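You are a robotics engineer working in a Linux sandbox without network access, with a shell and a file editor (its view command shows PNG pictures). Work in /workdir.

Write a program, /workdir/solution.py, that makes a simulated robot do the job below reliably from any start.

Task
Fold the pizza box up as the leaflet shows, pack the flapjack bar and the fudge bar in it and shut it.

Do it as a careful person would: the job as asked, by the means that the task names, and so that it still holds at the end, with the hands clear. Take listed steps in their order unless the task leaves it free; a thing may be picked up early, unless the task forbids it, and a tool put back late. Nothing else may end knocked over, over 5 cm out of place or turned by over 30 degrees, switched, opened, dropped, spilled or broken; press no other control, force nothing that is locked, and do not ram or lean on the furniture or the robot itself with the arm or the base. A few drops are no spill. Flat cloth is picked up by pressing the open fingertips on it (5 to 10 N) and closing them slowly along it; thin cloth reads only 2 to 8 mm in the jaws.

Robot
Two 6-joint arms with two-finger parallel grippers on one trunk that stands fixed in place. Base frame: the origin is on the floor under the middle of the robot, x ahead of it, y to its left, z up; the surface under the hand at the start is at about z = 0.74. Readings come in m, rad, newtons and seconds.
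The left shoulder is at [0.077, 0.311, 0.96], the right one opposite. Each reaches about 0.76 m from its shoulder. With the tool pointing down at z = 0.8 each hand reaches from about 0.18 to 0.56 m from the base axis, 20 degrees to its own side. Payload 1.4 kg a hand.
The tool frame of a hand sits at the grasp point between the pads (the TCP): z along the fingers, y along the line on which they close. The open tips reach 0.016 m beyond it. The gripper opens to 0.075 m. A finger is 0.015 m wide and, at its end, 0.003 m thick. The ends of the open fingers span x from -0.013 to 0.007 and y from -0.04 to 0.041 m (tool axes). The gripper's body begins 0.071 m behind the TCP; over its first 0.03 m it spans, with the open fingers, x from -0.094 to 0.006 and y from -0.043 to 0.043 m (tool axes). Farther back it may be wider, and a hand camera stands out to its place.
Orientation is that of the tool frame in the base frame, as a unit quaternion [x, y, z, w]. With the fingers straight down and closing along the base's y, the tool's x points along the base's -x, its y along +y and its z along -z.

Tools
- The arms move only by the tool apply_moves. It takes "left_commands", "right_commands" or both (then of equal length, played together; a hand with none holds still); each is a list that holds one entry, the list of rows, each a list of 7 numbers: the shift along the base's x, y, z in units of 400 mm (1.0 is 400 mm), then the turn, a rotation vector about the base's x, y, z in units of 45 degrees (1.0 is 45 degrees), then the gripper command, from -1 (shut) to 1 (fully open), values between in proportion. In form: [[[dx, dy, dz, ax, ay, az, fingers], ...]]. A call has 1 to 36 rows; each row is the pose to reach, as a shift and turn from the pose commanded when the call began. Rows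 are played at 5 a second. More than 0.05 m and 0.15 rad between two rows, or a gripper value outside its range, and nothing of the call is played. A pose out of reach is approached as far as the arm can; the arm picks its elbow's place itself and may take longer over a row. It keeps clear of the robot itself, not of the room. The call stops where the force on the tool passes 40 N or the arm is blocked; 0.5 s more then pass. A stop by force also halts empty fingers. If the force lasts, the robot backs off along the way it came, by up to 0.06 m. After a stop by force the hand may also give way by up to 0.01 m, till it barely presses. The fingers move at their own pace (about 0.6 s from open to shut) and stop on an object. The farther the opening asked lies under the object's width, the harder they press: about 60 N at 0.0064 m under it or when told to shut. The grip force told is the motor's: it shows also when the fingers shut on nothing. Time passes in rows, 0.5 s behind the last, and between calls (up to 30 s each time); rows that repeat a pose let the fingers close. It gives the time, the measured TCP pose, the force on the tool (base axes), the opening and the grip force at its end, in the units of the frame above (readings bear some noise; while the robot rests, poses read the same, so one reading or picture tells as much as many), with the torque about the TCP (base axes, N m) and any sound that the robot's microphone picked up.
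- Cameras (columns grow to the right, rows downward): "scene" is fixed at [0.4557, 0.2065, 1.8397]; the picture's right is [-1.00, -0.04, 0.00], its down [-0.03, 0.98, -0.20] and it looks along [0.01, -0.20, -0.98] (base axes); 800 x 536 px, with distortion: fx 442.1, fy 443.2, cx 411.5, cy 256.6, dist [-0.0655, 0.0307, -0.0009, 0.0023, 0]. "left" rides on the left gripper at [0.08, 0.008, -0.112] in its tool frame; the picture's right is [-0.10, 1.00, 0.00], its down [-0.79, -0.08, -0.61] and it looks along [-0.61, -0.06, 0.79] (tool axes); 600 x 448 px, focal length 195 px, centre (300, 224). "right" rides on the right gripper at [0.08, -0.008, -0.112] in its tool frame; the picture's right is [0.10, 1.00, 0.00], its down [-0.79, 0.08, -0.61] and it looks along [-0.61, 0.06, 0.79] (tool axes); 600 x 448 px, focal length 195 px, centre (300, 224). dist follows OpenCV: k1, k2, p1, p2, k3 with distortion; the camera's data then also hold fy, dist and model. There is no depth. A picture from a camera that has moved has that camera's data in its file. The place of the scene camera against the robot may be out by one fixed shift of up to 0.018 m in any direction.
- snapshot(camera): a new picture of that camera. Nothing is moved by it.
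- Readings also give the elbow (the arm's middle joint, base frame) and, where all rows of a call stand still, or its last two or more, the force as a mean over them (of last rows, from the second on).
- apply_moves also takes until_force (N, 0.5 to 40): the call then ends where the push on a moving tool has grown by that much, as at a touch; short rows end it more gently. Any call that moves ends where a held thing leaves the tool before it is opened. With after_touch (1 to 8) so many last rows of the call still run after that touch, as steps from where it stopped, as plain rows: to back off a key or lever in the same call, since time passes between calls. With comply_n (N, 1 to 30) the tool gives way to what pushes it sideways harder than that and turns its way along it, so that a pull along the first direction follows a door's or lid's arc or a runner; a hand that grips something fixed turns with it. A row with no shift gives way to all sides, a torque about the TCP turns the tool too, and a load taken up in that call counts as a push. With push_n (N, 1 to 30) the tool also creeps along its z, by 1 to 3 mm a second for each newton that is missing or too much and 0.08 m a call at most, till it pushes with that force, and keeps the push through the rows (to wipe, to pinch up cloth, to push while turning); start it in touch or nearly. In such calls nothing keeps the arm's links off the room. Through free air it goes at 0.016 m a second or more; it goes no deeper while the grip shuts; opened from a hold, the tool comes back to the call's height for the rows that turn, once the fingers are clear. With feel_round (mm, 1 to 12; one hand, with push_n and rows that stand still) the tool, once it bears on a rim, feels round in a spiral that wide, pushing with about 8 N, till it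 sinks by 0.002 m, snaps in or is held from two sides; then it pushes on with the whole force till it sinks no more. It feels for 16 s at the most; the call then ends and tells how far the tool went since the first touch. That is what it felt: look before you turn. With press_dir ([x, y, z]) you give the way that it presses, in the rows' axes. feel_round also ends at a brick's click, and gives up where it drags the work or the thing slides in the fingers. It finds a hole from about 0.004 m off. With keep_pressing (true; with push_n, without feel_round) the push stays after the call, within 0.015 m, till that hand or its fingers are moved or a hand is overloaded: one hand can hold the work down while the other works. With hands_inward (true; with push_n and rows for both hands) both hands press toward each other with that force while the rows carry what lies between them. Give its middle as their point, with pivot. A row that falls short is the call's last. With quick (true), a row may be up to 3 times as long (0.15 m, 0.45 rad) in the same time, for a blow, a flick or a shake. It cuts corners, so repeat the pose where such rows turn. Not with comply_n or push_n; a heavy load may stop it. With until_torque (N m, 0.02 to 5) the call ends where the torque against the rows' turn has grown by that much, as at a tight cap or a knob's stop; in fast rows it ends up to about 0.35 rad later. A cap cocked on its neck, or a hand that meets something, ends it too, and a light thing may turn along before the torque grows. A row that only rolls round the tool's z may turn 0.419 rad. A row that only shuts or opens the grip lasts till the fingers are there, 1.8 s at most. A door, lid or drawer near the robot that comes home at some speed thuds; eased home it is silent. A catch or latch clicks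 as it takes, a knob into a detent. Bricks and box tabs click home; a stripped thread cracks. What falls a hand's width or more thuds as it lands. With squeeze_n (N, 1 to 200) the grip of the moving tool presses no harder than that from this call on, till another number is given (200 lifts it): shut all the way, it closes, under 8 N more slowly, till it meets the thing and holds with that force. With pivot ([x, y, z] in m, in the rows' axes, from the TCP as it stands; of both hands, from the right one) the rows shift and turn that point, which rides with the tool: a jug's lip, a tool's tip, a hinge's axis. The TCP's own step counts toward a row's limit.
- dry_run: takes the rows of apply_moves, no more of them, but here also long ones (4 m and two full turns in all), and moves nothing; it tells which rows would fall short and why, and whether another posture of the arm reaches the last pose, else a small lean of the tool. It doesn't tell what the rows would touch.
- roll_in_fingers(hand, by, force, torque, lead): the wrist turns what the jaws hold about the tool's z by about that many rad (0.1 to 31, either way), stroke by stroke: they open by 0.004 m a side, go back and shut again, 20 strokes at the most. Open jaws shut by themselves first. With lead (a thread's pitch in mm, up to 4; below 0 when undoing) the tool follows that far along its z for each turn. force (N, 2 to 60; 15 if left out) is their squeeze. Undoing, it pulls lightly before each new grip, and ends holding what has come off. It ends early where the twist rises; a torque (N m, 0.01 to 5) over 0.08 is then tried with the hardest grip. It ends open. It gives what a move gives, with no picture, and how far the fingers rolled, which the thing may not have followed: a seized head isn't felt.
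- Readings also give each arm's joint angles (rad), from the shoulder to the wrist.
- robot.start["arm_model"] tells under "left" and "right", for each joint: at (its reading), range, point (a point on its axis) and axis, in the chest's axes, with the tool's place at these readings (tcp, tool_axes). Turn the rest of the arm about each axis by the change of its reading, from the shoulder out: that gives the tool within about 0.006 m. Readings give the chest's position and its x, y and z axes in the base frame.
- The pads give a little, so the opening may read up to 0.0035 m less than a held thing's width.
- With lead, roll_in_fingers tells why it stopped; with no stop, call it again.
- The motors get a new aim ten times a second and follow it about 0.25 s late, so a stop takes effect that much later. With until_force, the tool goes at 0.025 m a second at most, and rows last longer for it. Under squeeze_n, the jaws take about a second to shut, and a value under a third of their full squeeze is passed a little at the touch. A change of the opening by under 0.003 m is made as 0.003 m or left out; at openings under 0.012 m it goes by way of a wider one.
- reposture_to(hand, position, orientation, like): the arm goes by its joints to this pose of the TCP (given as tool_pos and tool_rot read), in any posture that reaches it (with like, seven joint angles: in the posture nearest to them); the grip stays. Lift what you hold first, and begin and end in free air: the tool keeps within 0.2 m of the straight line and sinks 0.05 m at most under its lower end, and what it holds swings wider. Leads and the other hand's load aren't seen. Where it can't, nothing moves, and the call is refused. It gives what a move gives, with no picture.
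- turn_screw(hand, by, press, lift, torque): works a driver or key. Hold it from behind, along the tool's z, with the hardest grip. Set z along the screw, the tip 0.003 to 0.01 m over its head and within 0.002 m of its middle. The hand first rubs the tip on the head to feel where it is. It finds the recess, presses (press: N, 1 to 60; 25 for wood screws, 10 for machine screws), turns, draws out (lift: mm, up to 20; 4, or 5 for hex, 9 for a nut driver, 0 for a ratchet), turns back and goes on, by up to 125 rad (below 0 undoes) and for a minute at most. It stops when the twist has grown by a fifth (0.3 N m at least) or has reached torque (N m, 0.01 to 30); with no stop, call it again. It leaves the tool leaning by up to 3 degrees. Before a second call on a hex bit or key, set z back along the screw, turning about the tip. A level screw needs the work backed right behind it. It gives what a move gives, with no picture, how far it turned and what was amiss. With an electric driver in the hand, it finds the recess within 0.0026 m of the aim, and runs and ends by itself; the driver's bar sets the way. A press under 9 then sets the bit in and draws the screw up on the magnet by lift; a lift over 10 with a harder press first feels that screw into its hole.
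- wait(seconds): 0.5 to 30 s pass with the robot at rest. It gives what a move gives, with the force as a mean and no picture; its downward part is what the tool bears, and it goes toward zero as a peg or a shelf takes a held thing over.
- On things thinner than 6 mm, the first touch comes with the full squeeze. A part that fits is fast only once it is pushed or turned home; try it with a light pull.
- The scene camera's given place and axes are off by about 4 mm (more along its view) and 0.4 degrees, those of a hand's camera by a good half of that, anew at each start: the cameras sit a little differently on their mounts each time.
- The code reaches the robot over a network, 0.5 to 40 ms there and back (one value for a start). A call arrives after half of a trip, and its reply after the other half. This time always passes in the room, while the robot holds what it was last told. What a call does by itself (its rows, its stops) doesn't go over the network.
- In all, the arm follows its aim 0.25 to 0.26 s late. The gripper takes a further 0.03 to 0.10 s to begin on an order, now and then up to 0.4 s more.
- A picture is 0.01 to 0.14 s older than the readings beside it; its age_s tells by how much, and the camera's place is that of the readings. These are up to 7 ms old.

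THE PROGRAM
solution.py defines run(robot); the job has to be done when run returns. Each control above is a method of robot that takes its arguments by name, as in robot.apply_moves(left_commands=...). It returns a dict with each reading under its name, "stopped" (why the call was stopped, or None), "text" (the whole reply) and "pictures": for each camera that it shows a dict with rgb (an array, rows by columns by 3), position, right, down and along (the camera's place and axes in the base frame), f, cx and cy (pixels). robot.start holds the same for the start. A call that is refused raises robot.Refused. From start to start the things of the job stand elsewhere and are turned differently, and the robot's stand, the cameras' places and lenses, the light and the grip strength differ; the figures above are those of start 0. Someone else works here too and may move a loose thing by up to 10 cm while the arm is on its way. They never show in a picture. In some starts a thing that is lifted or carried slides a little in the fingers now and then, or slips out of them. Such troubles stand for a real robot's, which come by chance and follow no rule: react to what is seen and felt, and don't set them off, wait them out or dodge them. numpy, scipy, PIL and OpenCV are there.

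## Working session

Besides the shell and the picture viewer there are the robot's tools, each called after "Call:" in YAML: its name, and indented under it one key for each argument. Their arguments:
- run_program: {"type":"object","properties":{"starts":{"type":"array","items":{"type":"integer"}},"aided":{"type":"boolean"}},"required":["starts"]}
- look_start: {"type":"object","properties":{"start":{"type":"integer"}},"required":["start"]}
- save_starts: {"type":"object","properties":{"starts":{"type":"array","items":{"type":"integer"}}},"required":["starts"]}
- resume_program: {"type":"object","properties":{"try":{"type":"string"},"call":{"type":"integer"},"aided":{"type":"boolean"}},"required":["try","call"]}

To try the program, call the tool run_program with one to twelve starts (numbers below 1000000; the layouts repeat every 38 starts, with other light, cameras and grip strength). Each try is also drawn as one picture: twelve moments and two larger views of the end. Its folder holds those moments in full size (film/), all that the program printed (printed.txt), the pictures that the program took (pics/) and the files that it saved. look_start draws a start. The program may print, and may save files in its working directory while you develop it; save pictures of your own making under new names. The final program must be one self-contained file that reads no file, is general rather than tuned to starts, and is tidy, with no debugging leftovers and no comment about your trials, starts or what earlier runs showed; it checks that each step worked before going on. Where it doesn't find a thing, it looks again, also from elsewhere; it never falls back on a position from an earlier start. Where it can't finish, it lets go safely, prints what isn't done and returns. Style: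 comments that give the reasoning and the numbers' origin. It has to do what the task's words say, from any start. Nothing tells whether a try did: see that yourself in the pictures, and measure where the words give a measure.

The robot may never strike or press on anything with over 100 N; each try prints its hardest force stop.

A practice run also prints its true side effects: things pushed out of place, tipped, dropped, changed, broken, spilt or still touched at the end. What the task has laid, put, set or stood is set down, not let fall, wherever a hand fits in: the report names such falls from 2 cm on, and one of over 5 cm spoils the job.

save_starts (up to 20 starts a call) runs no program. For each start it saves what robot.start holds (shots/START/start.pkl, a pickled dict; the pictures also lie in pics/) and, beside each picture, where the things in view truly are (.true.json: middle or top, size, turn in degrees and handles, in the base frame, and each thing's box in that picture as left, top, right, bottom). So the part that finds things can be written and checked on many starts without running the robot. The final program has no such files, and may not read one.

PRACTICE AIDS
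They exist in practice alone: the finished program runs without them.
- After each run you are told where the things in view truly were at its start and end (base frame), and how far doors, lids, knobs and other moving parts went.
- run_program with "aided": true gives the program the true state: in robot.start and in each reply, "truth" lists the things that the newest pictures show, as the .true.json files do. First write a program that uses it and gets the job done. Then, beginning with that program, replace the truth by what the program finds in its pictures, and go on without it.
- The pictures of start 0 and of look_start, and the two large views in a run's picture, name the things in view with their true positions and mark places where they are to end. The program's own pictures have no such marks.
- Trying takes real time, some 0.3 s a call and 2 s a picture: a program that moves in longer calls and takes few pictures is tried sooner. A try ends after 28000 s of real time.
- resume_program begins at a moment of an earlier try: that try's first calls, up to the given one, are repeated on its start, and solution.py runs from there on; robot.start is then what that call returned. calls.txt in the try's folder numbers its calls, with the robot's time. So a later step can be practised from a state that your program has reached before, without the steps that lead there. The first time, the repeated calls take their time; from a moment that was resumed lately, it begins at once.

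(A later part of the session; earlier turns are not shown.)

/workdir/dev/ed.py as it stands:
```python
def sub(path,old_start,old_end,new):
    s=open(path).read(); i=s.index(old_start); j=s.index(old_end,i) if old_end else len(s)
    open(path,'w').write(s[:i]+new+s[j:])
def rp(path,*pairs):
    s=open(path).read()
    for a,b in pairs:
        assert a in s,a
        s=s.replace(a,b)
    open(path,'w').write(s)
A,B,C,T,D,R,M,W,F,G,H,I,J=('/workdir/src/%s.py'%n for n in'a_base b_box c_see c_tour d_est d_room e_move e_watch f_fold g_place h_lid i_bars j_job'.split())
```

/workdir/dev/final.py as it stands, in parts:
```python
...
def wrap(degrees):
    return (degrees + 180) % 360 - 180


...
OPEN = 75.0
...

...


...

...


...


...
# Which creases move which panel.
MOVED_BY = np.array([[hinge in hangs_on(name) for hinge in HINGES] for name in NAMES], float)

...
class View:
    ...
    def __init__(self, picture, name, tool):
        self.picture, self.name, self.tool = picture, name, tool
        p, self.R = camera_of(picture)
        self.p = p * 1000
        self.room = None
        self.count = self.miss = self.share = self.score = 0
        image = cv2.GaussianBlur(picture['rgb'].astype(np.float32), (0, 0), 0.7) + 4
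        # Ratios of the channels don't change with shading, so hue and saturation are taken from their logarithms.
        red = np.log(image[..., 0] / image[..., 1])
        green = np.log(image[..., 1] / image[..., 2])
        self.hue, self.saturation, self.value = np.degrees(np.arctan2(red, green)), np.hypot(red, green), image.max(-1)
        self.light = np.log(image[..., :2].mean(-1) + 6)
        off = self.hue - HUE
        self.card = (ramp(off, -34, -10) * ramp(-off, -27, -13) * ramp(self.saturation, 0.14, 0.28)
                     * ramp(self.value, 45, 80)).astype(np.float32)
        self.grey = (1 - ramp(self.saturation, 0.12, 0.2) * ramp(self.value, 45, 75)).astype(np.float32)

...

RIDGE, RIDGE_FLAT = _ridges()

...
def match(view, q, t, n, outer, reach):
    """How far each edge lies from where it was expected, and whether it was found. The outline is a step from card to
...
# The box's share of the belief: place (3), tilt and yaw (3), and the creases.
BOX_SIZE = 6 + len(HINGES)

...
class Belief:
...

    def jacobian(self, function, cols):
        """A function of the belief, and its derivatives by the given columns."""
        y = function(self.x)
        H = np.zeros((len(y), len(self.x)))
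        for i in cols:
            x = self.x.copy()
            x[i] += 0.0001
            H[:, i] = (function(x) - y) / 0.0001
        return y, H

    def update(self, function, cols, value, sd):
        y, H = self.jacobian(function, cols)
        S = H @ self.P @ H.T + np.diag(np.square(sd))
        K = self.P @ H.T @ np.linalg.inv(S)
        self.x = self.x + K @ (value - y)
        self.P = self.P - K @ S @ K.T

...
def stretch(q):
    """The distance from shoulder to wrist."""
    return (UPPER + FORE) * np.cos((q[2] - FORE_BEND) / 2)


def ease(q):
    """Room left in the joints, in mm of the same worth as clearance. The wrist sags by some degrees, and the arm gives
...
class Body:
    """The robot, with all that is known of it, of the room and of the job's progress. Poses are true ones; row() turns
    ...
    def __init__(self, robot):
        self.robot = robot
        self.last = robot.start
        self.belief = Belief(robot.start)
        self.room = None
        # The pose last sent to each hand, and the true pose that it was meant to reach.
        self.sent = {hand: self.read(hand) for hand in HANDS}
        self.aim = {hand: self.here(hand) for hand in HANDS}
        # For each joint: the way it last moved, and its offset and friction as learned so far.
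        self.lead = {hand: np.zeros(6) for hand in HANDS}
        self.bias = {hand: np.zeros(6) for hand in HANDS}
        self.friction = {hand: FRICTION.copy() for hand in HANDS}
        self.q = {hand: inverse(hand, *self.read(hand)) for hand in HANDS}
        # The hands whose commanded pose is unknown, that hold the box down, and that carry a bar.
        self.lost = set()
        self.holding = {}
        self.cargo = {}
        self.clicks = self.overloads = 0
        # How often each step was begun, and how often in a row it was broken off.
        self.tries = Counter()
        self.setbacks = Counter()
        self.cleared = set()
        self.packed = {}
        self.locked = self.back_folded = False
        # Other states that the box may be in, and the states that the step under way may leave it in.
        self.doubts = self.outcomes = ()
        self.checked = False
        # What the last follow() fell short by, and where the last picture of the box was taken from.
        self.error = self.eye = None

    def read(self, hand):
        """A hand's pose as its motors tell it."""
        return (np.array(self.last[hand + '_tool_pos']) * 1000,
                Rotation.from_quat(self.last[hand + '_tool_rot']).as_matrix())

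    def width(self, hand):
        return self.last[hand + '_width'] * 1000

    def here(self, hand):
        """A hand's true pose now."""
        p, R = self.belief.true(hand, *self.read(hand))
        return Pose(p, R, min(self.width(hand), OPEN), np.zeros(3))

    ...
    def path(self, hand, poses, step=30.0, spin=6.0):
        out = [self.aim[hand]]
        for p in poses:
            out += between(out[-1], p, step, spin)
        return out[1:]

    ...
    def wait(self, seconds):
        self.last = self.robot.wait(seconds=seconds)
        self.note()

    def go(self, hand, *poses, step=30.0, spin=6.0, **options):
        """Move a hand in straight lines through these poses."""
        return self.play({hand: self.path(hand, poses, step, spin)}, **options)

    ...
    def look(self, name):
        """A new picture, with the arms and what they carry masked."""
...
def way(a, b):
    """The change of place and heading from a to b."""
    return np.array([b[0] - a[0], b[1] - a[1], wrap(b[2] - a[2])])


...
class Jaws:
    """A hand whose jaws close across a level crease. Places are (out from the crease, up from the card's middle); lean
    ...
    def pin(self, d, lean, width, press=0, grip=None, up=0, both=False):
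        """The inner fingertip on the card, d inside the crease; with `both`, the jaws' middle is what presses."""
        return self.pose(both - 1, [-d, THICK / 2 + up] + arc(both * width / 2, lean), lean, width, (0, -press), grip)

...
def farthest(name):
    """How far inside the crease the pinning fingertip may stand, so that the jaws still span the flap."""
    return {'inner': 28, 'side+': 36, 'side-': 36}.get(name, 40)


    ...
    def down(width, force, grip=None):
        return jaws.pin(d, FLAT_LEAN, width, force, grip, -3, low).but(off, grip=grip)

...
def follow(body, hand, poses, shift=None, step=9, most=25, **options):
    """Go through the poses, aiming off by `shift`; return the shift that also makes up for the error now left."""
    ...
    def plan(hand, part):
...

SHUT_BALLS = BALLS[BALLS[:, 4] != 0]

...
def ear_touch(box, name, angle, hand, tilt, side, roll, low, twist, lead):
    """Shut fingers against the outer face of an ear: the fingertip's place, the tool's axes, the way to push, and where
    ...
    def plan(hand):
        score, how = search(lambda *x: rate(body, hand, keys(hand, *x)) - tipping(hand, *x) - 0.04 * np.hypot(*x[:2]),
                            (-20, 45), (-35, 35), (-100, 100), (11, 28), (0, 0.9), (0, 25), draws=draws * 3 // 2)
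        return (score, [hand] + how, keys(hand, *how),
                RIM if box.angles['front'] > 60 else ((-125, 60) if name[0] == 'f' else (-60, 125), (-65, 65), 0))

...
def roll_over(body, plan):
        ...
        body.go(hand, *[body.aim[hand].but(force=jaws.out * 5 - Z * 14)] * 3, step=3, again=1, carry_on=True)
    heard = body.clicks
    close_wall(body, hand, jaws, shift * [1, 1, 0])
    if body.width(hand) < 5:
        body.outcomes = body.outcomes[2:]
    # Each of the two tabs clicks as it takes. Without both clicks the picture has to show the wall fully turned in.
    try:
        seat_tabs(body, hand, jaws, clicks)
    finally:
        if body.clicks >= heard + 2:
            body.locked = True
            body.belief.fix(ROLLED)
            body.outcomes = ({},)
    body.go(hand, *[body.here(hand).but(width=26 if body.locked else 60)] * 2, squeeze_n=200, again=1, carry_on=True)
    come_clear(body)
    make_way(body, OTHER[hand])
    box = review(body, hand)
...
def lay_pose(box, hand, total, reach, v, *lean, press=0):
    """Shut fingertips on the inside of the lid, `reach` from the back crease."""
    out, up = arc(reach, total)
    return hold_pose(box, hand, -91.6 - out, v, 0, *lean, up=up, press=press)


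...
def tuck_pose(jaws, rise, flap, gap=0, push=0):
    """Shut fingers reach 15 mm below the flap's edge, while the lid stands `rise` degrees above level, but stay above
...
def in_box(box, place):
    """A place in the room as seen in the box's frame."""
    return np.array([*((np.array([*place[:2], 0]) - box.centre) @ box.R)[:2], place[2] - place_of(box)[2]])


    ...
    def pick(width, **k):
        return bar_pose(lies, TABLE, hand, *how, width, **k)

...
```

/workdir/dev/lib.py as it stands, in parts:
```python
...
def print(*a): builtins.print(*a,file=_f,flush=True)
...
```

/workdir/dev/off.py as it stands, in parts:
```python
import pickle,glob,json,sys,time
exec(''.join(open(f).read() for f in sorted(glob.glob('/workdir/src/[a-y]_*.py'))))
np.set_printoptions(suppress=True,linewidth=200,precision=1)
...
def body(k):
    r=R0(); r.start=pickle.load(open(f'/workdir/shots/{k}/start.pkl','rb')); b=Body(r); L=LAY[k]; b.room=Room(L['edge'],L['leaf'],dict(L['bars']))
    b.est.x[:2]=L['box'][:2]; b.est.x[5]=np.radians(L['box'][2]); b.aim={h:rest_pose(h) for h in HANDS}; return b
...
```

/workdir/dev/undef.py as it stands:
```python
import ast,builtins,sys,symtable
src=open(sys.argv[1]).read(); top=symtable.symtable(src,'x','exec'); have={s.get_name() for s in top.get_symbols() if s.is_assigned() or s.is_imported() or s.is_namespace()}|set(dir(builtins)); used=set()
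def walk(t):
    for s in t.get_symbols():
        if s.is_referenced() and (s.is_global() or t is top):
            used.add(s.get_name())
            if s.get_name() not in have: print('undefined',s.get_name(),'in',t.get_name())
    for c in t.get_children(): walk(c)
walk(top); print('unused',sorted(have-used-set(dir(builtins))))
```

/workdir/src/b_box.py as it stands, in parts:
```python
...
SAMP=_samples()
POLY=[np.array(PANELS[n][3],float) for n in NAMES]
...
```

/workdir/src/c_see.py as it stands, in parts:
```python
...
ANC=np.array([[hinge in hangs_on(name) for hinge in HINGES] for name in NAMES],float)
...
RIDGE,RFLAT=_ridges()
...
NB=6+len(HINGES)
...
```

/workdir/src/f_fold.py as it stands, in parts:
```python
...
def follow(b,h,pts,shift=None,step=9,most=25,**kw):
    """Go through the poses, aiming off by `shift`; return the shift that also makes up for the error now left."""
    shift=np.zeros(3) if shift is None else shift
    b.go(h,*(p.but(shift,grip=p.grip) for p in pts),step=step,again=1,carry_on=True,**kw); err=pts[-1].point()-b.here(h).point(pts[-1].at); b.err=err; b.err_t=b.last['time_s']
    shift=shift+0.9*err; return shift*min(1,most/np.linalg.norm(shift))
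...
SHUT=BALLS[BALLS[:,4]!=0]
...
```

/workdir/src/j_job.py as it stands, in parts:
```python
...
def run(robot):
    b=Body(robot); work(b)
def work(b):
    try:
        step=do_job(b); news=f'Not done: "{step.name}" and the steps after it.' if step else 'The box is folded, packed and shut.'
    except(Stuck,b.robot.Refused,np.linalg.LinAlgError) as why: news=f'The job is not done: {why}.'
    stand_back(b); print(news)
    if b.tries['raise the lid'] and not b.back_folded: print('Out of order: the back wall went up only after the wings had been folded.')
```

```bash
cd /workdir && cat > dev/notes2.txt <<'EOF'
== bent
The crease angles of a flap bent this far. The inner wall turns about two creases, which share the angle.
== arc
A point at this distance and angle in a plane.
== Jaws.__init__
@ s.tip= || The fingers are 10 mm wide at their ends; the corner that is lower does the work.
== Jaws.pin
The inner fingertip on the card, d inside the crease; with `both`, the jaws' middle is what presses.
== pinch_steps L=length A=pin th=angle E=edge psi=bearing
@ stuck= || The pads are too grippy for the edge to slide on them early on, so the hand leans along with it. Later it leans only as far as keeps the inner finger out of the flap's way.
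== farthest
How far inside the crease the pinning fingertip may stand, so that the jaws still span the flap.
== plan_pinch L=length
The best (hand, way round, place along the crease, pitch) for a pinch. The table has to be under both fingertips.
== rest_angle farthest=peak_angle
The angle at which a crease comes to rest after it has been folded this far.
== pinch_pass L=length S=steps th=angle
@ high=L*np.sin(np.radians(now)) || The pinning fingertip has to bear the squeeze by friction; 21 to 24 N does that, and stays clear of the 40 N stop.
@ rows=b.path( || Come down, press, and close on the flap's edge. An opening 20 mm under the flap's width keeps the squeeze on as it rises.
@ iflow: || The opening now tells whether the edge was caught, and exactly where the inner fingertip stands.
@ t=np.r_[0,np.cumsum( || Space the rows so that neither the lean, the opening nor the elbow outruns the others.
@ b.go(h,J.pin(d,lean,OPEN,press*0.5) || Open before easing the press, or the flap would drag the box along as it springs back.
== fold_flap
@ goal,squeeze,hold= || The jaws span only so much: each pass leaves the flap steeper, so that the next can pin further in and fold further. The first needs most force, as it pushes nearly along the card.
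== take_hold
== follow
== settle
Aim again at a pose while the hand is more than 2.5 mm off it.
== plan_scoop L=length
Plans for either hand on each third of the flap, with a hold close by on the panel that carries it.
== scoop L=length
@ ears= || A side wall that is pressed far over bends its ears back against the floor.
@ ifgoal>free: || Beyond 130 degrees the push turns downward. With `force` it is raised step by step until the fingertip is down.
@ b.wait(seconds) || Card creeps, so a fold that is held for some seconds keeps more.
== ear_touch su=end sv=flank
== ear_pose n=normal
The pose for ear_touch(), `gap` off the ear and never nearer than 12 mm to the table.
== plan_ear
The best hand, lean and way of bearing on an ear, and the hold for the other hand.
== fold_ear
@ ifnp.linalg.norm(b.err)>22 || A hand this far behind has jammed on something; pushing on would tear at the wall.
== curled
@ front=np.interp( || The two creases of the narrow top give first, as they lie nearest to the push; the front wall follows.
== plan_press
A pose for pressing the rolled wall's tabs into their slots.
== curled_up
Whether the inner wall has been folded over by an earlier go.
== wedged
Whether the inner wall already hangs between the side walls.
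== plan_roll
The fingers work beside the middle, where the hand that presses the tabs home has room next to them.
== roll_over scoop=lean
@ ifb.err[2]<-7 || The wall hasn't gone down with the fingertip: its edge rests on an ear.
@ try:seat_tabs || Each of the two tabs clicks as it takes. Without both clicks the picture has to show the wall fully turned in.
== close_wall
@ ifb.width(h)<13 || Two walls with the ears between them are about 9 mm thick.
== seat_tabs f=force
@ b.wait(1.5) || A fingertip that has slid off inside the wall is aimed further out next time, else further in.
@ ifb.clicks<clicks || A tab that was squeezed past its slot springs into it when the jaws ease.
== handles
The side walls that stand well enough to be gripped.
== drag
@ shift=follow( || The table's friction is about 0.55 of the press, and the soft arm has to be led by that much.
== slide_blank
Slide the flat blank with the fingertips, whose pads grip the card better than the table does.
== shift_box
== find_place
@ forplaceinplaces || Places that are much alike aren't planned twice, and the way there must be no tighter than the box stands now.
== lay_lid
@ b.go(h,*(lay_pose(st,h,a,*how)forainnp.linspace || If it rose again after an earlier go, it is held down for longer.
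== raised
The angles of the back wall and the lid for this total. The wall stops at the ears; `fold` is what the lid's crease has already.
== plan_lay
== plan_raise
The best grip for raising the lid, and a hold on the floor for the other hand.
== raise_lid
@ b.go(h,shut,shut,shut,shut || 8 N holds the card and still lets it pivot. Jaws that close to under half of its thickness have lost it.
== lid_height
How far the lid's far end is above the table.
== plan_swing
The best pose of this hand for swinging the lid over, that also leaves the other one room to tuck the flap.
== plan_tuck
The best pose for turning the flap in, beside the arm that is on the lid.
== shut_lid K=jaws
@ forain(40,70,110 || The holding hand leaves the rim just before the lid comes down on it.
@ try:tuck_flap || Whatever comes of the tuck, the hand backs off along the lid's arc, so that a lid that springs up isn't caught on it.
== tuck_flap
@ pt=tuck_pose(J,rise,now,gap=7) || The flap is turned well past square, so that its edge lies behind the front wall as the lid sinks.
@ ifb.err@J.out>-8 || Only a finger that has got there has the flap turned in. A lid that then sinks under a light push has its flap inside; one that doesn't has it on the rim.
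@ pt=lid(180,9) || The lid's creases take their set while it is held down: the longer, the more often it has sprung open.
== lid_state
== check_lid
== in_room
The opposite of in_box().
== plan_bar
== note_bar
== seek_bar
@ ifscore>0.42 || A whole bar scores 0.5 or more; print and shadows stay well below.
== carry_bar
@ b.go(h,pick(54) || Close slowly from just outside the bar, so that the first touch is light.
@ withsuppress(Stuck) || The grip is checked after every stretch. Over the box a last picture corrects the aim, and the bar is let go only when it rests on the floor.
@ ifheld()andb.here(h) || Still in the air with the bar: go back the way it came and set it down.
@ vw=b.look(h) || See where the bar really lies.
== bar_reach
The least clearance of a grasp of a bar at this place, at these heights above it.
== clear_bar
== pack_bar
== deed
A step that does its own planning.
== pinching
A step that pinches a flap up until it rests at `least` degrees, folding it to `most` at the farthest.
== scooping
A step that pushes a standing flap round to `goal`.
== sweeping
A step that turns an ear round to `goal`.
== lifting
A step that raises the lid by a part of it.
== tray_step n=name
@ ifnothandles(st) || Until a side wall stands, the blank can hardly be moved: the bars are cleared first, and the wall with more room is begun.
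@ forninstraight:iflacks(b,'crease || A pinch leaves a wall at about 75 degrees. Pressed on to 147 it stays within a few degrees of upright.
@ forninEARS || The rolled wall squares the front ears itself, but the back ears have to be square already, or they bar the back wall.
@ ifa['front']+bend || At 21 degrees the inner wall's edge is high enough for a fingertip to get under it.
@ forninSIDES:ifnotwedged || Turning the ears bends the side walls out again, and the front wall needs them upright.
== lid_step n=name
@ ifb.tries['laythelidback'] || A flap can only be pinched against the table, so the lid is laid back for that once the back wall has been folded.
@ ifnotb.back_folded || The flat lid has nothing to grip it by; the edge of its flap is lifted just enough for that.
@ forninWINGS:iflacks(b,'crease || The wings have to be square to pass inside the side walls.
@ iflacks(b,'pinch','flap' || The flap is left short of square, so that it springs against the front wall and keeps the lid shut.
== next_step n=name
The first thing that is still to be done, or None.
== take_step
@ if-40<plan[0] || A near miss may be the random search's fault, so it is searched again more thoroughly.
== do_job
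Take step after step; returns the one that could not be done, or None. A step that is broken off is followed by a fresh look. The limits only keep a hopeless state from going on for ever.
== stand_back
Let go of everything and take both hands away from the work.
== run
Do the job, and say how it ended.
EOF
cat > dev/tidy.py <<'EOF'
"""Builds the final file from src/*.py and the notes."""
import ast,glob,io,re,sys,textwrap,tokenize,builtins
W=120
src=''.join(open(f).read() for f in sorted(glob.glob('/workdir/src/[a-y]_*.py')))
src=src.replace("    b=Body(robot); work(b)\ndef work(b):\n","    b=Body(robot)\n").replace("; b.err_t=b.last['time_s']","")
tree=ast.parse(src); FN=(ast.FunctionDef,ast.ClassDef); BLOCKS=('body','orelse','finalbody')
def stmts(n): return sorted((x for x in ast.walk(n) if isinstance(x,ast.stmt) and x is not n),key=lambda x:(x.lineno,x.col_offset))
ALL=stmts(tree)
for x in ALL: x.notes=[]
for t in tokenize.generate_tokens(io.StringIO(src).readline):
    if t.type==tokenize.COMMENT:
        x=next(x for x in ALL if x.lineno>t.start[0]); c=t.string[1:].strip(); x.notes.append('## '+c.lstrip('- ') if c.startswith('---') else c)
def debug(x): return isinstance(x,ast.Expr) and isinstance(x.value,ast.Call) and getattr(x.value.func,'id','') in('log','rep','record','tell','told')
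for n in ast.walk(tree):
    for f in BLOCKS:
        B=getattr(n,f,None)
        if isinstance(B,list) and B:
            B[:]=[x for x in B if not debug(x)]; assert B,ast.unparse(n)
ALL=stmts(tree); scopes={'module':tree}
for x in tree.body:
    if isinstance(x,FN): scopes[x.name]=x
    if isinstance(x,ast.ClassDef): scopes.update({x.name+'.'+y.name:y for y in x.body if isinstance(y,FN)})
squash=lambda t:re.sub(r'[\s()]','',t)
class Src(ast._Unparser):
    def visit_Constant(s,n):
        if isinstance(n.value,float): s.write(re.sub(r'e-0','e-',repr(n.value)) if abs(n.value)<1e5 else '%g'%n.value if 0 else '1e6')
        elif isinstance(n.value,str) and '\\' in n.value: s.write("r'%s'"%n.value)
        else: super().visit_Constant(n)
    def visit_Call(s,n):
        if len(n.args)==1 and not n.keywords and isinstance(n.args[0],ast.GeneratorExp): s.set_precedence(ast._Precedence.ATOM,n.func); s.traverse(n.func); s.traverse(n.args[0])
        else: super().visit_Call(n)
    def visit_BoolOp(s,n):
        p=s.boolop_precedence[s.boolops[n.op.__class__.__name__]]
        with s.require_parens(p,n):
            for i,v in enumerate(n.values):
                if i: s.write(' %s '%s.boolops[n.op.__class__.__name__])
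                s.set_precedence(p.next().next() if isinstance(v,ast.BoolOp) else p.next(),v); s.traverse(v)
    def visit_UnaryOp(s,n):
        if not isinstance(n.op,ast.Not): return super().visit_UnaryOp(n)
        with s.require_parens(ast._Precedence.NOT,n): s.write('not '); s.set_precedence(ast._Precedence.NOT,n.operand); s.traverse(n.operand)
    def visit_GeneratorExp(s,n): s.set_precedence(ast._Precedence.TEST,n.elt); super().visit_GeneratorExp(n)
def code(n,bare=False):
    t=Src().visit(n); return t[1:-1] if bare and isinstance(n,ast.Tuple) and len(n.elts)>1 else t
maps={}; doc={}; cur=None
for line in ''.join(open(f).read() for f in sorted(glob.glob('/workdir/dev/notes*.txt'))).splitlines():
    if line.startswith('== '): cur,*m=line[3:].split(); assert cur in scopes,cur; maps.setdefault(cur,{}).update(x.split('=') for x in m)
    elif line.startswith('@ '):
        key,*text=line[2:].split(' || '); pool=tree.body if cur=='module' else stmts(scopes[cur]); x=next((x for x in pool if squash(code(x)).startswith(squash(key))),None)
        if x is None: print('no anchor',cur,key); continue
        x.notes=[c for c in x.notes if c.startswith('## ')]+text
    elif line.strip(): doc.setdefault(cur,[]).append('' if line=='|' else line)
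for k,v in doc.items():
    n=scopes[k]
    if ast.get_docstring(n): del n.body[0]
    e=ast.Expr(ast.Constant('\n'.join(v))); e.notes=[]; n.body.insert(0,e)
# ---- names
GLOBAL=dict(Pt='Pose',bil='sample',pix='project',cam_of='camera_of',sym='symmetric',SAMP='RIM_SAMPLES',POLY='OUTLINES',ANC='MOVED_BY',NB='BOX_SIZE',RFLAT='RIDGE_FLAT',_bear='_back_ear',SHUT='SHUT_BALLS')
ATTR=dict(est='belief',ang='angles',c='centre',h='hand',cmd='sent',fric='friction',err='error',sat='saturation',val='value',lum='light',pic='picture',px='pixels',jac='jacobian',w='width',f='force')
LOCAL=dict(st='box',h='hand',g='mate',vw='view',pt='pose',pts='poses',J='jaws',kw='options',rng='reach',sil='outer',idx='panel',ppm='vote',im='image',pic='picture',w='width',ang='angles',est='belief',err='error',deg='degrees')
KEYS=dict(w='width',f='force')
def names(n):
    for x in ast.walk(n):
        if isinstance(x,ast.Name): yield x,'id',not isinstance(x.ctx,ast.Load)
        elif isinstance(x,ast.arg): yield x,'arg',True
        elif isinstance(x,(*FN,ast.ExceptHandler)) and x is not n and x.name: yield x,'name',True
TOP={x.name for x in tree.body if isinstance(x,FN)}|{getattr(y,f) for x in tree.body if not isinstance(x,FN) for y,f,b in names(x) if b}
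for key,n in scopes.items():
    if not isinstance(n,ast.FunctionDef): continue
    L=list(names(n)); used={getattr(x,f) for x,f,_ in L}; bound={getattr(x,f) for x,f,b in L if b}; m=dict(LOCAL)
    if '.' in key: m['s']='self'
    if key=='run' or any(isinstance(x,ast.arguments) and x.args and x.args[0].arg=='b' for x in ast.walk(n)): m['b']='body'
    if key in('Pt.__init__','Pt.but','Jaws.pose'): m['f']='force'
    if 'pose' in used: m['pt']='aim'
    if 'poses' in used: m['pts']='way_points'
    if 'options' in used: m['kw']='extra'
    m.update(maps.get(key,{})); m={a:z for a,z in m.items() if a in bound and a!=z}
    for a,z in list(m.items()):
        if z in used and z not in m or list(m.values()).count(z)>1: print('clash',key,a,z); del m[a]
    assert not bound&set(GLOBAL),key
    loaded={x.id for x,f,b in L if not b}
    for x,f,b in L:
        a=getattr(x,f)
        if f=='id' and b and a not in loaded and a!='_' and not any(isinstance(y,ast.AugAssign) and y.target is x for y in ast.walk(n)): setattr(x,f,'_')
        elif a in m: setattr(x,f,m[a])
    if '-v' in sys.argv:
        hide={m.get(a,a) for a in bound}&(TOP|set(dir(builtins)))-{'_','X','Y','Z'}
        if hide: print('shadows',key,hide)
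for x in ast.walk(tree):
    if isinstance(x,ast.Name): x.id=GLOBAL.get(x.id,x.id)
    elif isinstance(x,ast.Attribute) and getattr(x.value,'id','') not in('np','cv2'): x.attr=ATTR.get(x.attr,x.attr)
    elif isinstance(x,ast.keyword): x.arg=KEYS.get(x.arg,x.arg)
    elif isinstance(x,FN): x.name=GLOBAL.get(x.name,x.name) if x in tree.body else ATTR.get(x.name,x.name) if x.name in('px','jac') else x.name
# ---- layout
RANK=[(r' (?=for )',0),(r'(?<=,) ',1),(r'(?<=:) ',2),(r' (?=(if|else) )',3),(r' (?=or )',4),(r' (?=and )',5),(r' (?=(<|>|<=|>=|==|!=|in|not in|is) )',6),(r' (?=[|&] )',7),(r' (?=[+-] )',8),(r' (?=[*/@%] )',9)]
def scan(t):
    "text with strings and bracket contents blanked, and the top-level bracket groups"
    out=[]; groups=[]; d=0; q=None
    for i,c in enumerate(t):
        if q: out.append('_'); q=None if c==q else q
        elif c in'\'"': q=c; out.append('_')
        elif c in'([{':
            if not d: a=i
            d+=1; out.append('_')
        elif c in')]}':
            d-=1; out.append('_')
            if not d: groups.append((a,i))
        else: out.append('_' if d else c)
    m=re.sub(r'(?<=lambda )[^:]*|(?<=for ).*? in ',lambda k:'_'*len(k.group()),''.join(out)); return m,groups
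def cuts(t):
    m,_=scan(t)
    for pat,r in RANK:
        c=[k.start() for k in re.finditer(pat,m)]
        if r==0 and c: c=sorted(c+[k.start() for k in re.finditer(r' (?=if )',m) if k.start()>c[0]])
        if c: return c
    return []
def lay(t,col,base,tail=0,free=True):
    "lines of t starting at column col; later lines carry their own indent"
    if col+len(t)+tail<=W: return [t]
    c=cuts(t) if free else []
    if c:
        parts=[t[a+1:z] for a,z in zip([-1]+c,c+[len(t)])]; lines=[]; solo=False; each=len(parts)>2 and all(re.match(r"'[^']*': ",p) for p in parts) and len(t)>150
        for i,p in enumerate(parts):
            end=tail*(i==len(parts)-1)
            if lines and not solo and not each and len(lines[-1])+1+len(p)+end<=W: lines[-1]+=' '+p
            else: L=lay(p,col,col,end); lines+=[' '*col+L[0]]+L[1:]; solo=len(L)>1
        return [lines[0][col:]]+lines[1:]
    best=None
    for a,z in scan(t)[1]:
        if z-a<4 or col+a+1>W: continue
        for hang in(0,1):
            at=base+4+4*(t.endswith(':') and not free) if hang else col+a+1
            if hang and at>=col+a+1: continue
            L=lay(t[a+1:z],at,at,len(t)-z+tail); L=([t[:a+1],' '*at+L[0]] if hang else [t[:a+1]+L[0]])+L[1:]; L[-1]+=t[z:]
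            k=(cost(L,col,tail)+0.3*hang,L); best=k if best is None or k[0]<best[0] else best
    return best[1] if best else [t]
def cost(L,col,tail=0):
    ends=[col+len(L[0])]+[len(l) for l in L[1:]]; ends[-1]+=tail; ind={len(l)-len(l.lstrip()) for l in L[1:]}
    return len(L)+10*sum(max(e-W,0) for e in ends)+0.5*len(ind)+max(ind,default=0)/60
def line(head,value,end,ind):
    t=head+value+end
    if ind+len(t)<=W: return [' '*ind+t]
    plain=lay(t,ind,ind,0,False); opts=[(cost(plain,ind)+(1.2 if value and cuts(value) else 0),plain)]
    if value and cuts(value):
        for hang in(0,1):
            at=ind+4+4*(end==':') if hang else ind+len(head)+1; L=lay(value,at,at,1+len(end)); L=([head+'(',' '*at+L[0]] if hang else [head+'('+L[0]])+L[1:]; L[-1]+=')'+end
            if end==':' and at==ind+4: L=L[:1]+['    '+l for l in L[1:]]
            opts.append((cost(L,ind)+0.3*hang,L))
    L=min(opts,key=lambda o:o[0])[1]; return [' '*ind+L[0]]+L[1:]
def simple(x): return not hasattr(x,'body')
def is_doc(x): return isinstance(x,ast.Expr) and isinstance(x.value,ast.Constant) and isinstance(x.value.value,str)
def block(B,ind,top=False):
    out=[]; pad=' '*ind
    for i,x in enumerate(B):
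        prev=B[i-1] if i else None; notes=getattr(x,'notes',[]); head=any(c.startswith('## ') for c in notes)
        if prev is not None:
            if isinstance(x,FN) or isinstance(prev,FN) or head: out+=['']*(2 if top else 1)
            elif top and(notes or is_doc(prev) or getattr(x,'names',[0])[0] and isinstance(x,ast.Import) and x.names[0].name=='cv2'): out.append('')
        for c in notes:
            if c.startswith('## '): out+=['# '+'-'*(W-3-len(c[3:]))+' '+c[3:],'']
            else: out+=textwrap.wrap(c,W,initial_indent=pad+'# ',subsequent_indent=pad+'# ')
        if is_doc(x):
            t=x.value.value; paras=[' '.join(p.split()) for p in re.split(r'\n\s*\n',t)]
            if len(paras)==1 and ind+len(paras[0])+6<=W: out.append(pad+'"""%s"""'%paras[0]); continue
            paras[0]='"""'+paras[0]
            for k,p in enumerate(paras): out+=['']*(k>0)+textwrap.wrap(p,W,initial_indent=pad,subsequent_indent=pad,break_on_hyphens=False)
            out.append(pad+'"""')
        elif isinstance(x,ast.Assign): out+=line(''.join(code(t,True)+' = ' for t in x.targets),code(x.value,True),'',ind)
        elif isinstance(x,ast.AugAssign): out+=line(code(x.target)+' '+Src.binop[type(x.op).__name__]+'= ',code(x.value,True),'',ind)
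        elif isinstance(x,ast.Return) and x.value: out+=line('return ',code(x.value,True),'',ind)
        elif simple(x): out+=line(code(x).strip(),'','',ind)
        elif isinstance(x,ast.If):
            word='if '
            while True:
                out+=line(word,code(x.test),':',ind)+block(x.body,ind+4)
                if len(x.orelse)==1 and isinstance(x.orelse[0],ast.If) and not x.orelse[0].notes: x=x.orelse[0]; word='elif '
                else: break
            if x.orelse: out+=[pad+'else:']+block(x.orelse,ind+4)
        elif isinstance(x,ast.Try):
            out+=[pad+'try:']+block(x.body,ind+4)
            for h in x.handlers: out+=[pad+'except '+code(h.type)+(' as '+h.name if h.name else '')+':']+block(h.body,ind+4)
            if x.finalbody: out+=[pad+'finally:']+block(x.finalbody,ind+4)
        else:
            if isinstance(x,ast.For): out+=line('for %s in '%code(x.target,True),code(x.iter),':',ind)
            elif isinstance(x,ast.While): out+=line('while ',code(x.test),':',ind)
            elif isinstance(x,ast.With): out+=line('with '+', '.join(map(code,x.items)),'',':',ind)
            elif isinstance(x,ast.ClassDef): out.append(pad+'class '+x.name+('(%s)'%code(x.bases[0]) if x.bases else '')+':')
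            else: out+=line('def %s(%s)'%(x.name,code(x.args)),'',':',ind)
            out+=block(x.body,ind+4)
            if getattr(x,'orelse',0): out+=[pad+'else:']+block(x.orelse,ind+4)
    return out
text='\n'.join(block(tree.body,0,True))+'\n'
def plain(t):
    for x in ast.walk(t):
        if is_doc(x): x.value.value=' '.join(x.value.value.split())
    return ast.dump(t)
assert plain(ast.parse(text))==plain(tree),'the layout changed the code'
open('/workdir/dev/final.py','w').write(text); L=text.splitlines()
print(len(L),'lines',len(text),'bytes; too long:',[i+1 for i,l in enumerate(L) if len(l)>W])
if '-v' in sys.argv: print('no doc:',[k for k,n in scopes.items() if not is_doc(n.body[0]) and len(stmts2:=[y for y in ast.walk(n) if isinstance(y,ast.stmt)])>4])
EOF
python3 - <<'EOF'
exec(open('/workdir/dev/ed.py').read())
rp(A,("import numpy as np\nimport cv2\n","import cv2\nimport numpy as np\n"))
EOF
python3 dev/tidy.py -v && python3 dev/undef.py dev/final.py
```

```text
shadows unit {'v'}
shadows azimuth {'v'}
clash inverse h hand
shadows weight_torque {'n'}
shadows mirror {'v', 'u'}
shadows frames {'name'}
shadows _samples {'name'}
shadows hits {'name'}
shadows hangs_on {'name'}
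shadows View.__init__ {'name'}
shadows State.__init__ {'n'}
shadows State.frames {'n'}
shadows outline {'n'}
shadows votes {'n'}
shadows creases {'n'}
shadows profiles {'n'}
shadows match_crease {'n'}
shadows measure {'n'}
shadows match {'n'}
shadows fit {'n'}
shadows scan {'n'}
shadows find_box {'n'}
shadows find_bar {'name'}
shadows find_edge {'n'}
shadows Belief.loosen {'creases'}
shadows Belief.doubt {'name'}
shadows Belief.expect {'name'}
shadows Belief.fix {'name'}
shadows Belief.camera {'name'}
shadows Belief.view {'name'}
shadows Belief.see {'name'}
shadows _edges {'n'}
shadows Card.__init__ {'n'}
shadows Room.solids {'n'}
shadows Room.spare {'n'}
shadows between {'n'}
shadows Body.play {'v', 'n'}
shadows Body.route {'raised', 'n'}
shadows Body.look {'name'}
shadows search {'v'}
shadows observe {'name', 'n'}
shadows panel_middle {'name'}
shadows review {'n'}
shadows survey {'name'}
shadows refind {'n'}
shadows crease_frame {'name'}
shadows bent {'name'}
shadows bend {'name'}
shadows farthest {'name'}
shadows plan_pinch {'name'}
shadows pinch_pass {'name'}
shadows fold_flap {'name'}
shadows hold_pose {'v', 'u'}
shadows plan_hold {'v', 'u'}
shadows come_clear {'raised'}
shadows plan_scoop {'name'}
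shadows scoop {'name', 'n'}
shadows ear_touch {'name'}
shadows ear_pose {'name'}
shadows plan_ear {'name'}
shadows fold_ear {'name'}
shadows curl_pose {'v', 'scoop'}
shadows plan_roll {'scoop'}
shadows upright_pose {'scoop'}
shadows cover_pose {'scoop'}
shadows roll_start {'scoop'}
shadows roll_over {'n'}
shadows seat_tabs {'u', 'n'}
shadows wall_pose {'name'}
shadows handles {'n'}
shadows plan_shift {'name'}
shadows plan_slide {'v', 'u'}
shadows slide_blank {'v', 'u'}
shadows rim_points {'v', 'u'}
shadows unease {'u'}
shadows lay_pose {'v'}
shadows wing_pose {'name'}
shadows flap_pose {'name'}
shadows plan_raise {'name'}
shadows raise_lid {'name'}
shadows expect_lid {'n'}
shadows lid_rise {'u'}
shadows lid_state {'n'}
shadows check_lid {'v', 'u', 'n'}
shadows bar_points {'v', 'u'}
shadows plan_bar {'name'}
shadows note_bar {'name'}
shadows seek_bar {'name'}
shadows draw_poses {'v', 'n'}
shadows plan_draw {'name'}
shadows draw_bar {'name'}
shadows sight_bar {'name'}
shadows carry_bar {'name'}
shadows bar_reach {'name'}
shadows grasps {'name'}
shadows plan_move {'name'}
shadows clear_bar {'name'}
shadows fetch_bar {'name'}
shadows pack_bar {'name', 'n'}
shadows deed {'name'}
shadows pinching {'unease', 'name'}
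shadows scooping {'unease', 'name'}
shadows sweeping {'unease', 'name'}
shadows lifting {'unease', 'name'}
shadows lacks {'name'}
shadows tray_step {'name'}
shadows lid_step {'name'}
shadows next_step {'name'}
3727 lines 172070 bytes; too long: []
no doc: ['View.__init__', 'State.__init__', 'Belief.__init__', 'Belief.update', 'Belief.put', 'Pt.__init__', 'Body.__init__', 'Body.path', 'Jaws.__init__', 'let_go', 'plan_lay']
unused ['name', 'run']
```

```bash
cd /workdir && ls && ls dev | head -100 && wc dev/final.py && sed -n 1,260p dev/final.py
```

```text
dev
pics
runs
shots
solution.py
src
start0
view
bench.py
bound.pkl
brief.sh
call.py
chain.py
ck.py
dbg.py
dry.py
e.py
ed.py
final.py
fit.py
geo.py
last.sh
layouts.pkl
leaf.py
lib.py
m1.log
m2.log
map0.log
map0.pkl
map1.log
map1.pkl
maps.py
mk.sh
model.py
mont.py
notes1.txt
notes2.txt
off.py
p1.py
pairs.pkl
pairs2.pkl
pairs3.pkl
sh.sh
show.sh
solution_072.py
src_069
src_072
src_081
src_093
src_096
src_098
src_old
step.sh
sum.sh
t1.py
t10.py
t11.py
t12.py
t13.py
t14.py
t15.py
t16.py
t17.py
t18.py
t19.py
t2.py
t20.py
t21.py
t22.py
t23.py
t24.py
t25.py
t26.py
t27.py
t28.py
t29.py
t3.py
t30.py
t31.py
t31b.py
t32.py
t33.py
t34.py
t35.py
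t4.py
t40.py
t41.py
t42.py
t43.py
t44.py
t45.py
t46.py
t47.py
t48.py
t5.py
t50.py
t51.py
t52.py
t53.py
t54.py
t55.py
t56.py
t57.py
t58.py
t6.py
t7.py
t8.py
t9.py
  3727  24368 172070 dev/final.py
"""Fold the pizza box as its leaflet shows, pack the flapjack bar and the fudge bar in it, and shut it.

The box is modelled as flat panels on hinges. Every picture is fitted with that model, which gives the box's place and
the angle of each crease, and also the errors of the arms and cameras. next_step() reads from this belief what is still
to be done, so a fold that has sprung back or a thing that has been moved is dealt with like any other state. Each step
is planned afresh for both arms, and the box is slid elsewhere when they lack room.

Units: mm, N and seconds; degrees for creases and headings, radians for joints. The box's own axes are u toward its
front wall, v to the left of that, and z up. Short names: p a point, R a rotation whose columns are axes, P an array of
points, q joint angles (in the picture code: pixels).

The planners return a worth, which is the least clearance in mm of the poses they need, beyond a margin for errors, less
small penalties that favour upright hands and grips in the middle. Above 6 a plan is comfortable; below -15 it is
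impossible, and the rest of it isn't looked at.
"""

import copy
import re
from collections import Counter, namedtuple
from contextlib import suppress

import cv2
import numpy as np
from scipy.spatial.distance import cdist
from scipy.spatial.transform import Rotation


# ------------------------------------------------------------------------------------------------------------- geometry

X, Y, Z = np.eye(3)

# The height of the surface under the hands, from the robot's description.
TABLE = 740.0


def turn(vec):
    """Rotation matrix of a rotation vector in radians."""
    return cv2.Rodrigues(np.array(vec, float))[0]


def rot(axis, degrees):
    """Rotation matrix of a turn about a unit axis."""
    return turn(np.asarray(axis, float) * np.radians(degrees))


def rotvec(R):
    return Rotation.from_matrix(R).as_rotvec()


def unit(v):
    return np.asarray(v, float) / (np.linalg.norm(v) + 1e-12)


def cross(a, b):
    """The cross product of two single vectors, many times faster than numpy's."""
    return np.array([a[1] * b[2] - a[2] * b[1], a[2] * b[0] - a[0] * b[2], a[0] * b[1] - a[1] * b[0]])


def heading(degrees):
    return np.array([np.cos(np.radians(degrees)), np.sin(np.radians(degrees)), 0.0])


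def azimuth(v):
    return np.degrees(np.arctan2(v[1], v[0]))


def wrap(degrees):
    return (degrees + 180) % 360 - 180


def ramp(x, a, b):
    """A smooth step from 0 at a to 1 at b."""
    t = np.clip((x - a) / (b - a), 0, 1)
    return t * t * (3 - 2 * t)


# ------------------------------------------------------------------------------------------------------------- the arms

# Link lengths and joint ranges are those of robot.start["arm_model"].
HANDS = 'left', 'right'
SIDE = {'left': 1, 'right': -1}
UPPER, FORE, FORE_BEND, WRIST = 264.0, 252.3, 0.2401, 73.7
TOOL = np.array([44.0, 0.0, 166.6])
Q_LOW = np.array([-2.58, -1.536, 0.4, -1.536, 0.035, -2.059])
Q_HIGH = np.array([2.58, 2.059, 3.054, 1.536, 3.107, 2.059])
STRAIGHT = Q_LOW[2] + 0.025

# The outer corner of the fingertips in the tool's axes, 16 mm beyond the TCP, and the full opening.
TIP = np.array([4.0, 0.0, 16.0])
OPEN = 75.0


def shoulder(hand):
    """The foot of the first joint's axis, at the height of the second."""
    return np.array([60.0, 300.0 * SIDE[hand], 960.0])


def forward(hand, q):
    """TCP, tool axes, and a point on and the axis of each joint."""
    sign = -SIDE[hand]
    out = np.array([np.cos(sign * q[0]), np.sin(sign * q[0]), 0.0])
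    side = np.array([-out[1], out[0], 0.0])

    def link(a):
        return np.sin(a) * out + np.cos(a) * Z

    p0 = shoulder(hand)
    p1 = p0 + 20 * out
    p2 = p1 + UPPER * link(q[1])
    p3 = p2 + FORE * link(q[1] + q[2] - FORE_BEND)
    a = q[1] + q[2] + q[3]
    p4 = p3 + WRIST * link(a)
    x0 = link(a + np.pi / 2)
    b, c = sign * (q[4] - np.pi / 2), sign * q[5]
    z = np.cos(b) * link(a) - np.sin(b) * side
    y0 = np.cos(b) * side + np.sin(b) * link(a)
    R = np.array([np.cos(c) * x0 + np.sin(c) * y0, np.cos(c) * y0 - np.sin(c) * x0, z]).T
    return (p4 + R @ TOOL, R, np.array([p0, p1, p2, p3, p4, p4]),
            np.array([sign * Z, side, side, side, sign * x0, sign * z]))


def inverse(hand, p, R):
    """Joint angles for a TCP pose, elbow up; out of reach, the arm points at it with the elbow as straight as it goes.
    """
    sign = -SIDE[hand]
    wrist = p - R @ TOOL - shoulder(hand)
    az = np.arctan2(wrist[1], wrist[0])
    out = np.array([np.cos(az), np.sin(az), 0.0])
    z = R[:, 2]
    b = np.arcsin(np.clip(z[1] * out[0] - z[0] * out[1], -1, 1))
    a = np.arctan2(z @ out, z[2]) % (2 * np.pi)
    r, h = np.hypot(wrist[0], wrist[1]) - 20 - WRIST * np.sin(a), wrist[2] - WRIST * np.cos(a)
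    e = np.arccos(
        np.clip((r * r + h * h - UPPER ** 2 - FORE ** 2) / (2 * UPPER * FORE), -1, np.cos(STRAIGHT - FORE_BEND)))
    q1 = np.arctan2(r, h) - np.arctan2(FORE * np.sin(e), UPPER + FORE * np.cos(e))
    x0 = np.cos(a) * out - np.sin(a) * Z
    c = np.arctan2(R[:, 0] @ cross(z, x0), R[:, 0] @ x0)
    return np.array([sign * az, q1, e + FORE_BEND, a - q1 - e - FORE_BEND, np.pi / 2 - sign * b, sign * c])


def joint_margin(q):
    return float(np.minimum(q - Q_LOW, Q_HIGH - q).min())


def weight_torque(points, axes, R):
    """Torque (N m) of the links' weight on joints 2 to 5, from rough link masses."""
    torque = np.zeros(6)
    for kg, at, n in ((1.3, (points[1] + points[2]) / 2, 2), (1.0, (points[2] + points[3]) / 2, 3),
                      (0.45, points[4], 4), (0.9, points[4] + 70 * R[:, 2], 5)):
        d = at - points[:n]
        torque[:n] -= 0.00981 * kg * (axes[:n, 0] * d[:, 1] - axes[:n, 1] * d[:, 0])
    return torque[1:5]


def pointing(az, tilt=0.0, roll=0.0):
    """Tool axes: fingers leaning `tilt` degrees from straight down toward azimuth `az`, then rolled."""
    return rot(Z, az) @ rot(Y, -tilt) @ np.diag([-1.0, 1.0, -1.0]) @ rot(Z, -roll)


# ------------------------------------------------------------------------------------------------------------ the blank

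# All lengths of the card are those of this blank, from crease to crease, with the middle of its floor as origin.
THICK = 2.6


def mirror(poly):
    return [(u, -v) for u, v in poly][::-1]


def symmetric(half):
    """An outline from its half at +v."""
    return half + mirror(half)


_side = [(88.2, 86.6), (88.2, 139.6), (-88.2, 139.6), (-88.2, 86.6)]
_ear = [(88.2, 89.5), (148.2, 89.5), (148.2, 127), (129.5, 137), (88.2, 137)]
_back_ear = [(-u, v) for u, v in _ear][::-1]
_wing = [(-150, 82), (-153, 93), (-163, 105), (-180, 119), (-199, 127.3), (-294, 127.3), (-309, 82)]

# Each panel: its parent, a point of its crease, the direction away from the parent, and its outline when flat. 'top' is
# the narrow strip between the front wall and the inner wall, 'flap' the tongue of the lid.
PANELS = {'base': (None, (0, 0), (1, 0), symmetric([(91.6, 86.6), (-91.6, 86.6)])),
          'front': ('base', (91.6, 0), (1, 0), symmetric([(144.6, 87), (91.6, 87)])),
          'top': ('front', (144.6, 0), (1, 0), symmetric([(151.5, 83.5), (144.6, 83.5)])),
          'inner': ('top', (151.5, 0), (1, 0), symmetric([(203.8, 81), (151.5, 83.5)])),
          'back': ('base', (-91.6, 0), (-1, 0), symmetric([(-91.6, 87), (-144.6, 87)])),
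          'lid': ('back', (-144.6, 0), (-1, 0), symmetric([(-144.6, 82), (-317.6, 82)])),
          'flap': ('lid', (-317.6, 0), (-1, 0), symmetric([(-317.6, 77), (-362.5, 64.5)]))}

# The panels that come in pairs, at +v and -v: side walls, their front ears and back ears, and the lid's wings.
for _end, _outline, _sign in (('+', list, 1), ('-', mirror, -1)):
    PANELS['side' + _end] = 'base', (0, 86.6 * _sign), (0, _sign), _outline(_side)
    PANELS['fear' + _end] = 'side' + _end, (88.2, 0), (1, 0), _outline(_ear)
    PANELS['bear' + _end] = 'side' + _end, (-88.2, 0), (-1, 0), _outline(_back_ear)
    PANELS['wing' + _end] = 'lid', (0, 82 * _sign), (0, _sign), _outline(_wing)
NAMES = list(PANELS)
HINGES = NAMES[1:]


def frames(angles):
    """The pose (axes, origin) of each panel in the box's frame. A panel's own coordinates are those of the flat blank.
    """
    F = {'base': (np.eye(3), np.array([0, 0, THICK / 2]))}
    for name in HINGES:
        parent, p, d, _ = PANELS[name]
        a = np.radians(angles.get(name, 0))
        c, s = np.cos(a), np.sin(a)
        d = np.array([*d, 0.0])
        z = np.array([0, 0, 1.0])
        p = np.array([*p, 0.0])
        R = np.eye(3) + (c - 1) * (np.outer(d, d) + np.outer(z, z)) + s * (np.outer(z, d) - np.outer(d, z))
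        Rp, tp = F[parent]
        F[name] = Rp @ R, tp + Rp @ (p - R @ p)
    return F


def _samples(step=5.0):
    """Points along all edges of the blank, as rows of panel, u, v and the edge's direction."""
    out = []
    for i, name in enumerate(NAMES):
        P = np.array(PANELS[name][3], float)
        for a, b in zip(P, np.roll(P, -1, 0)):
            L = np.linalg.norm(b - a)
            t = (b - a) / L
            k = max(1, int(L / step))
            for share in (np.arange(k) + 0.5) / k:
                out.append([i, *a + (b - a) * share, t[0], t[1]])
    return np.array(out)


RIM_SAMPLES = _samples()
OUTLINES = [np.array(PANELS[n][3], float) for n in NAMES]


def camera_of(picture):
    """A picture's camera place in m, and its axes, made exactly orthogonal."""
    U, _, V = np.linalg.svd(np.c_[picture['right'], picture['down'], picture['along']])
    return np.array(picture['position'], float), U @ V


def project(picture, d):
    """The pixels of directions given in the camera's axes, with the lens's distortion."""
    z = np.maximum(d[..., 2], 1e-6)
    x = d[..., 0] / z
    y = d[..., 1] / z
    if 'dist' in picture:
        k1, k2, p1, p2, k3 = picture['dist']
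        r2 = np.minimum(x * x + y * y, 2)
        k = 1 + k1 * r2 + k2 * r2 * r2 + k3 * r2 ** 3
        x, y = x * k + 2 * p1 * x * y + p2 * (r2 + 2 * x * x), y * k + p1 * (r2 + 2 * y * y) + 2 * p2 * x * y
    return np.stack([picture['f'] * x + picture['cx'] - 0.5, picture.get('fy', picture['f']) * y + picture['cy'] - 0.5],
                    -1)


def hits(F, origin, rays):
    """For each panel, the multiple of each ray at which it meets that panel; infinite for a miss."""
    out = np.full((len(NAMES), len(rays)), np.inf)
    for i, name in enumerate(NAMES):
        R, t = F[name]
        ol = (origin - t) @ R
```

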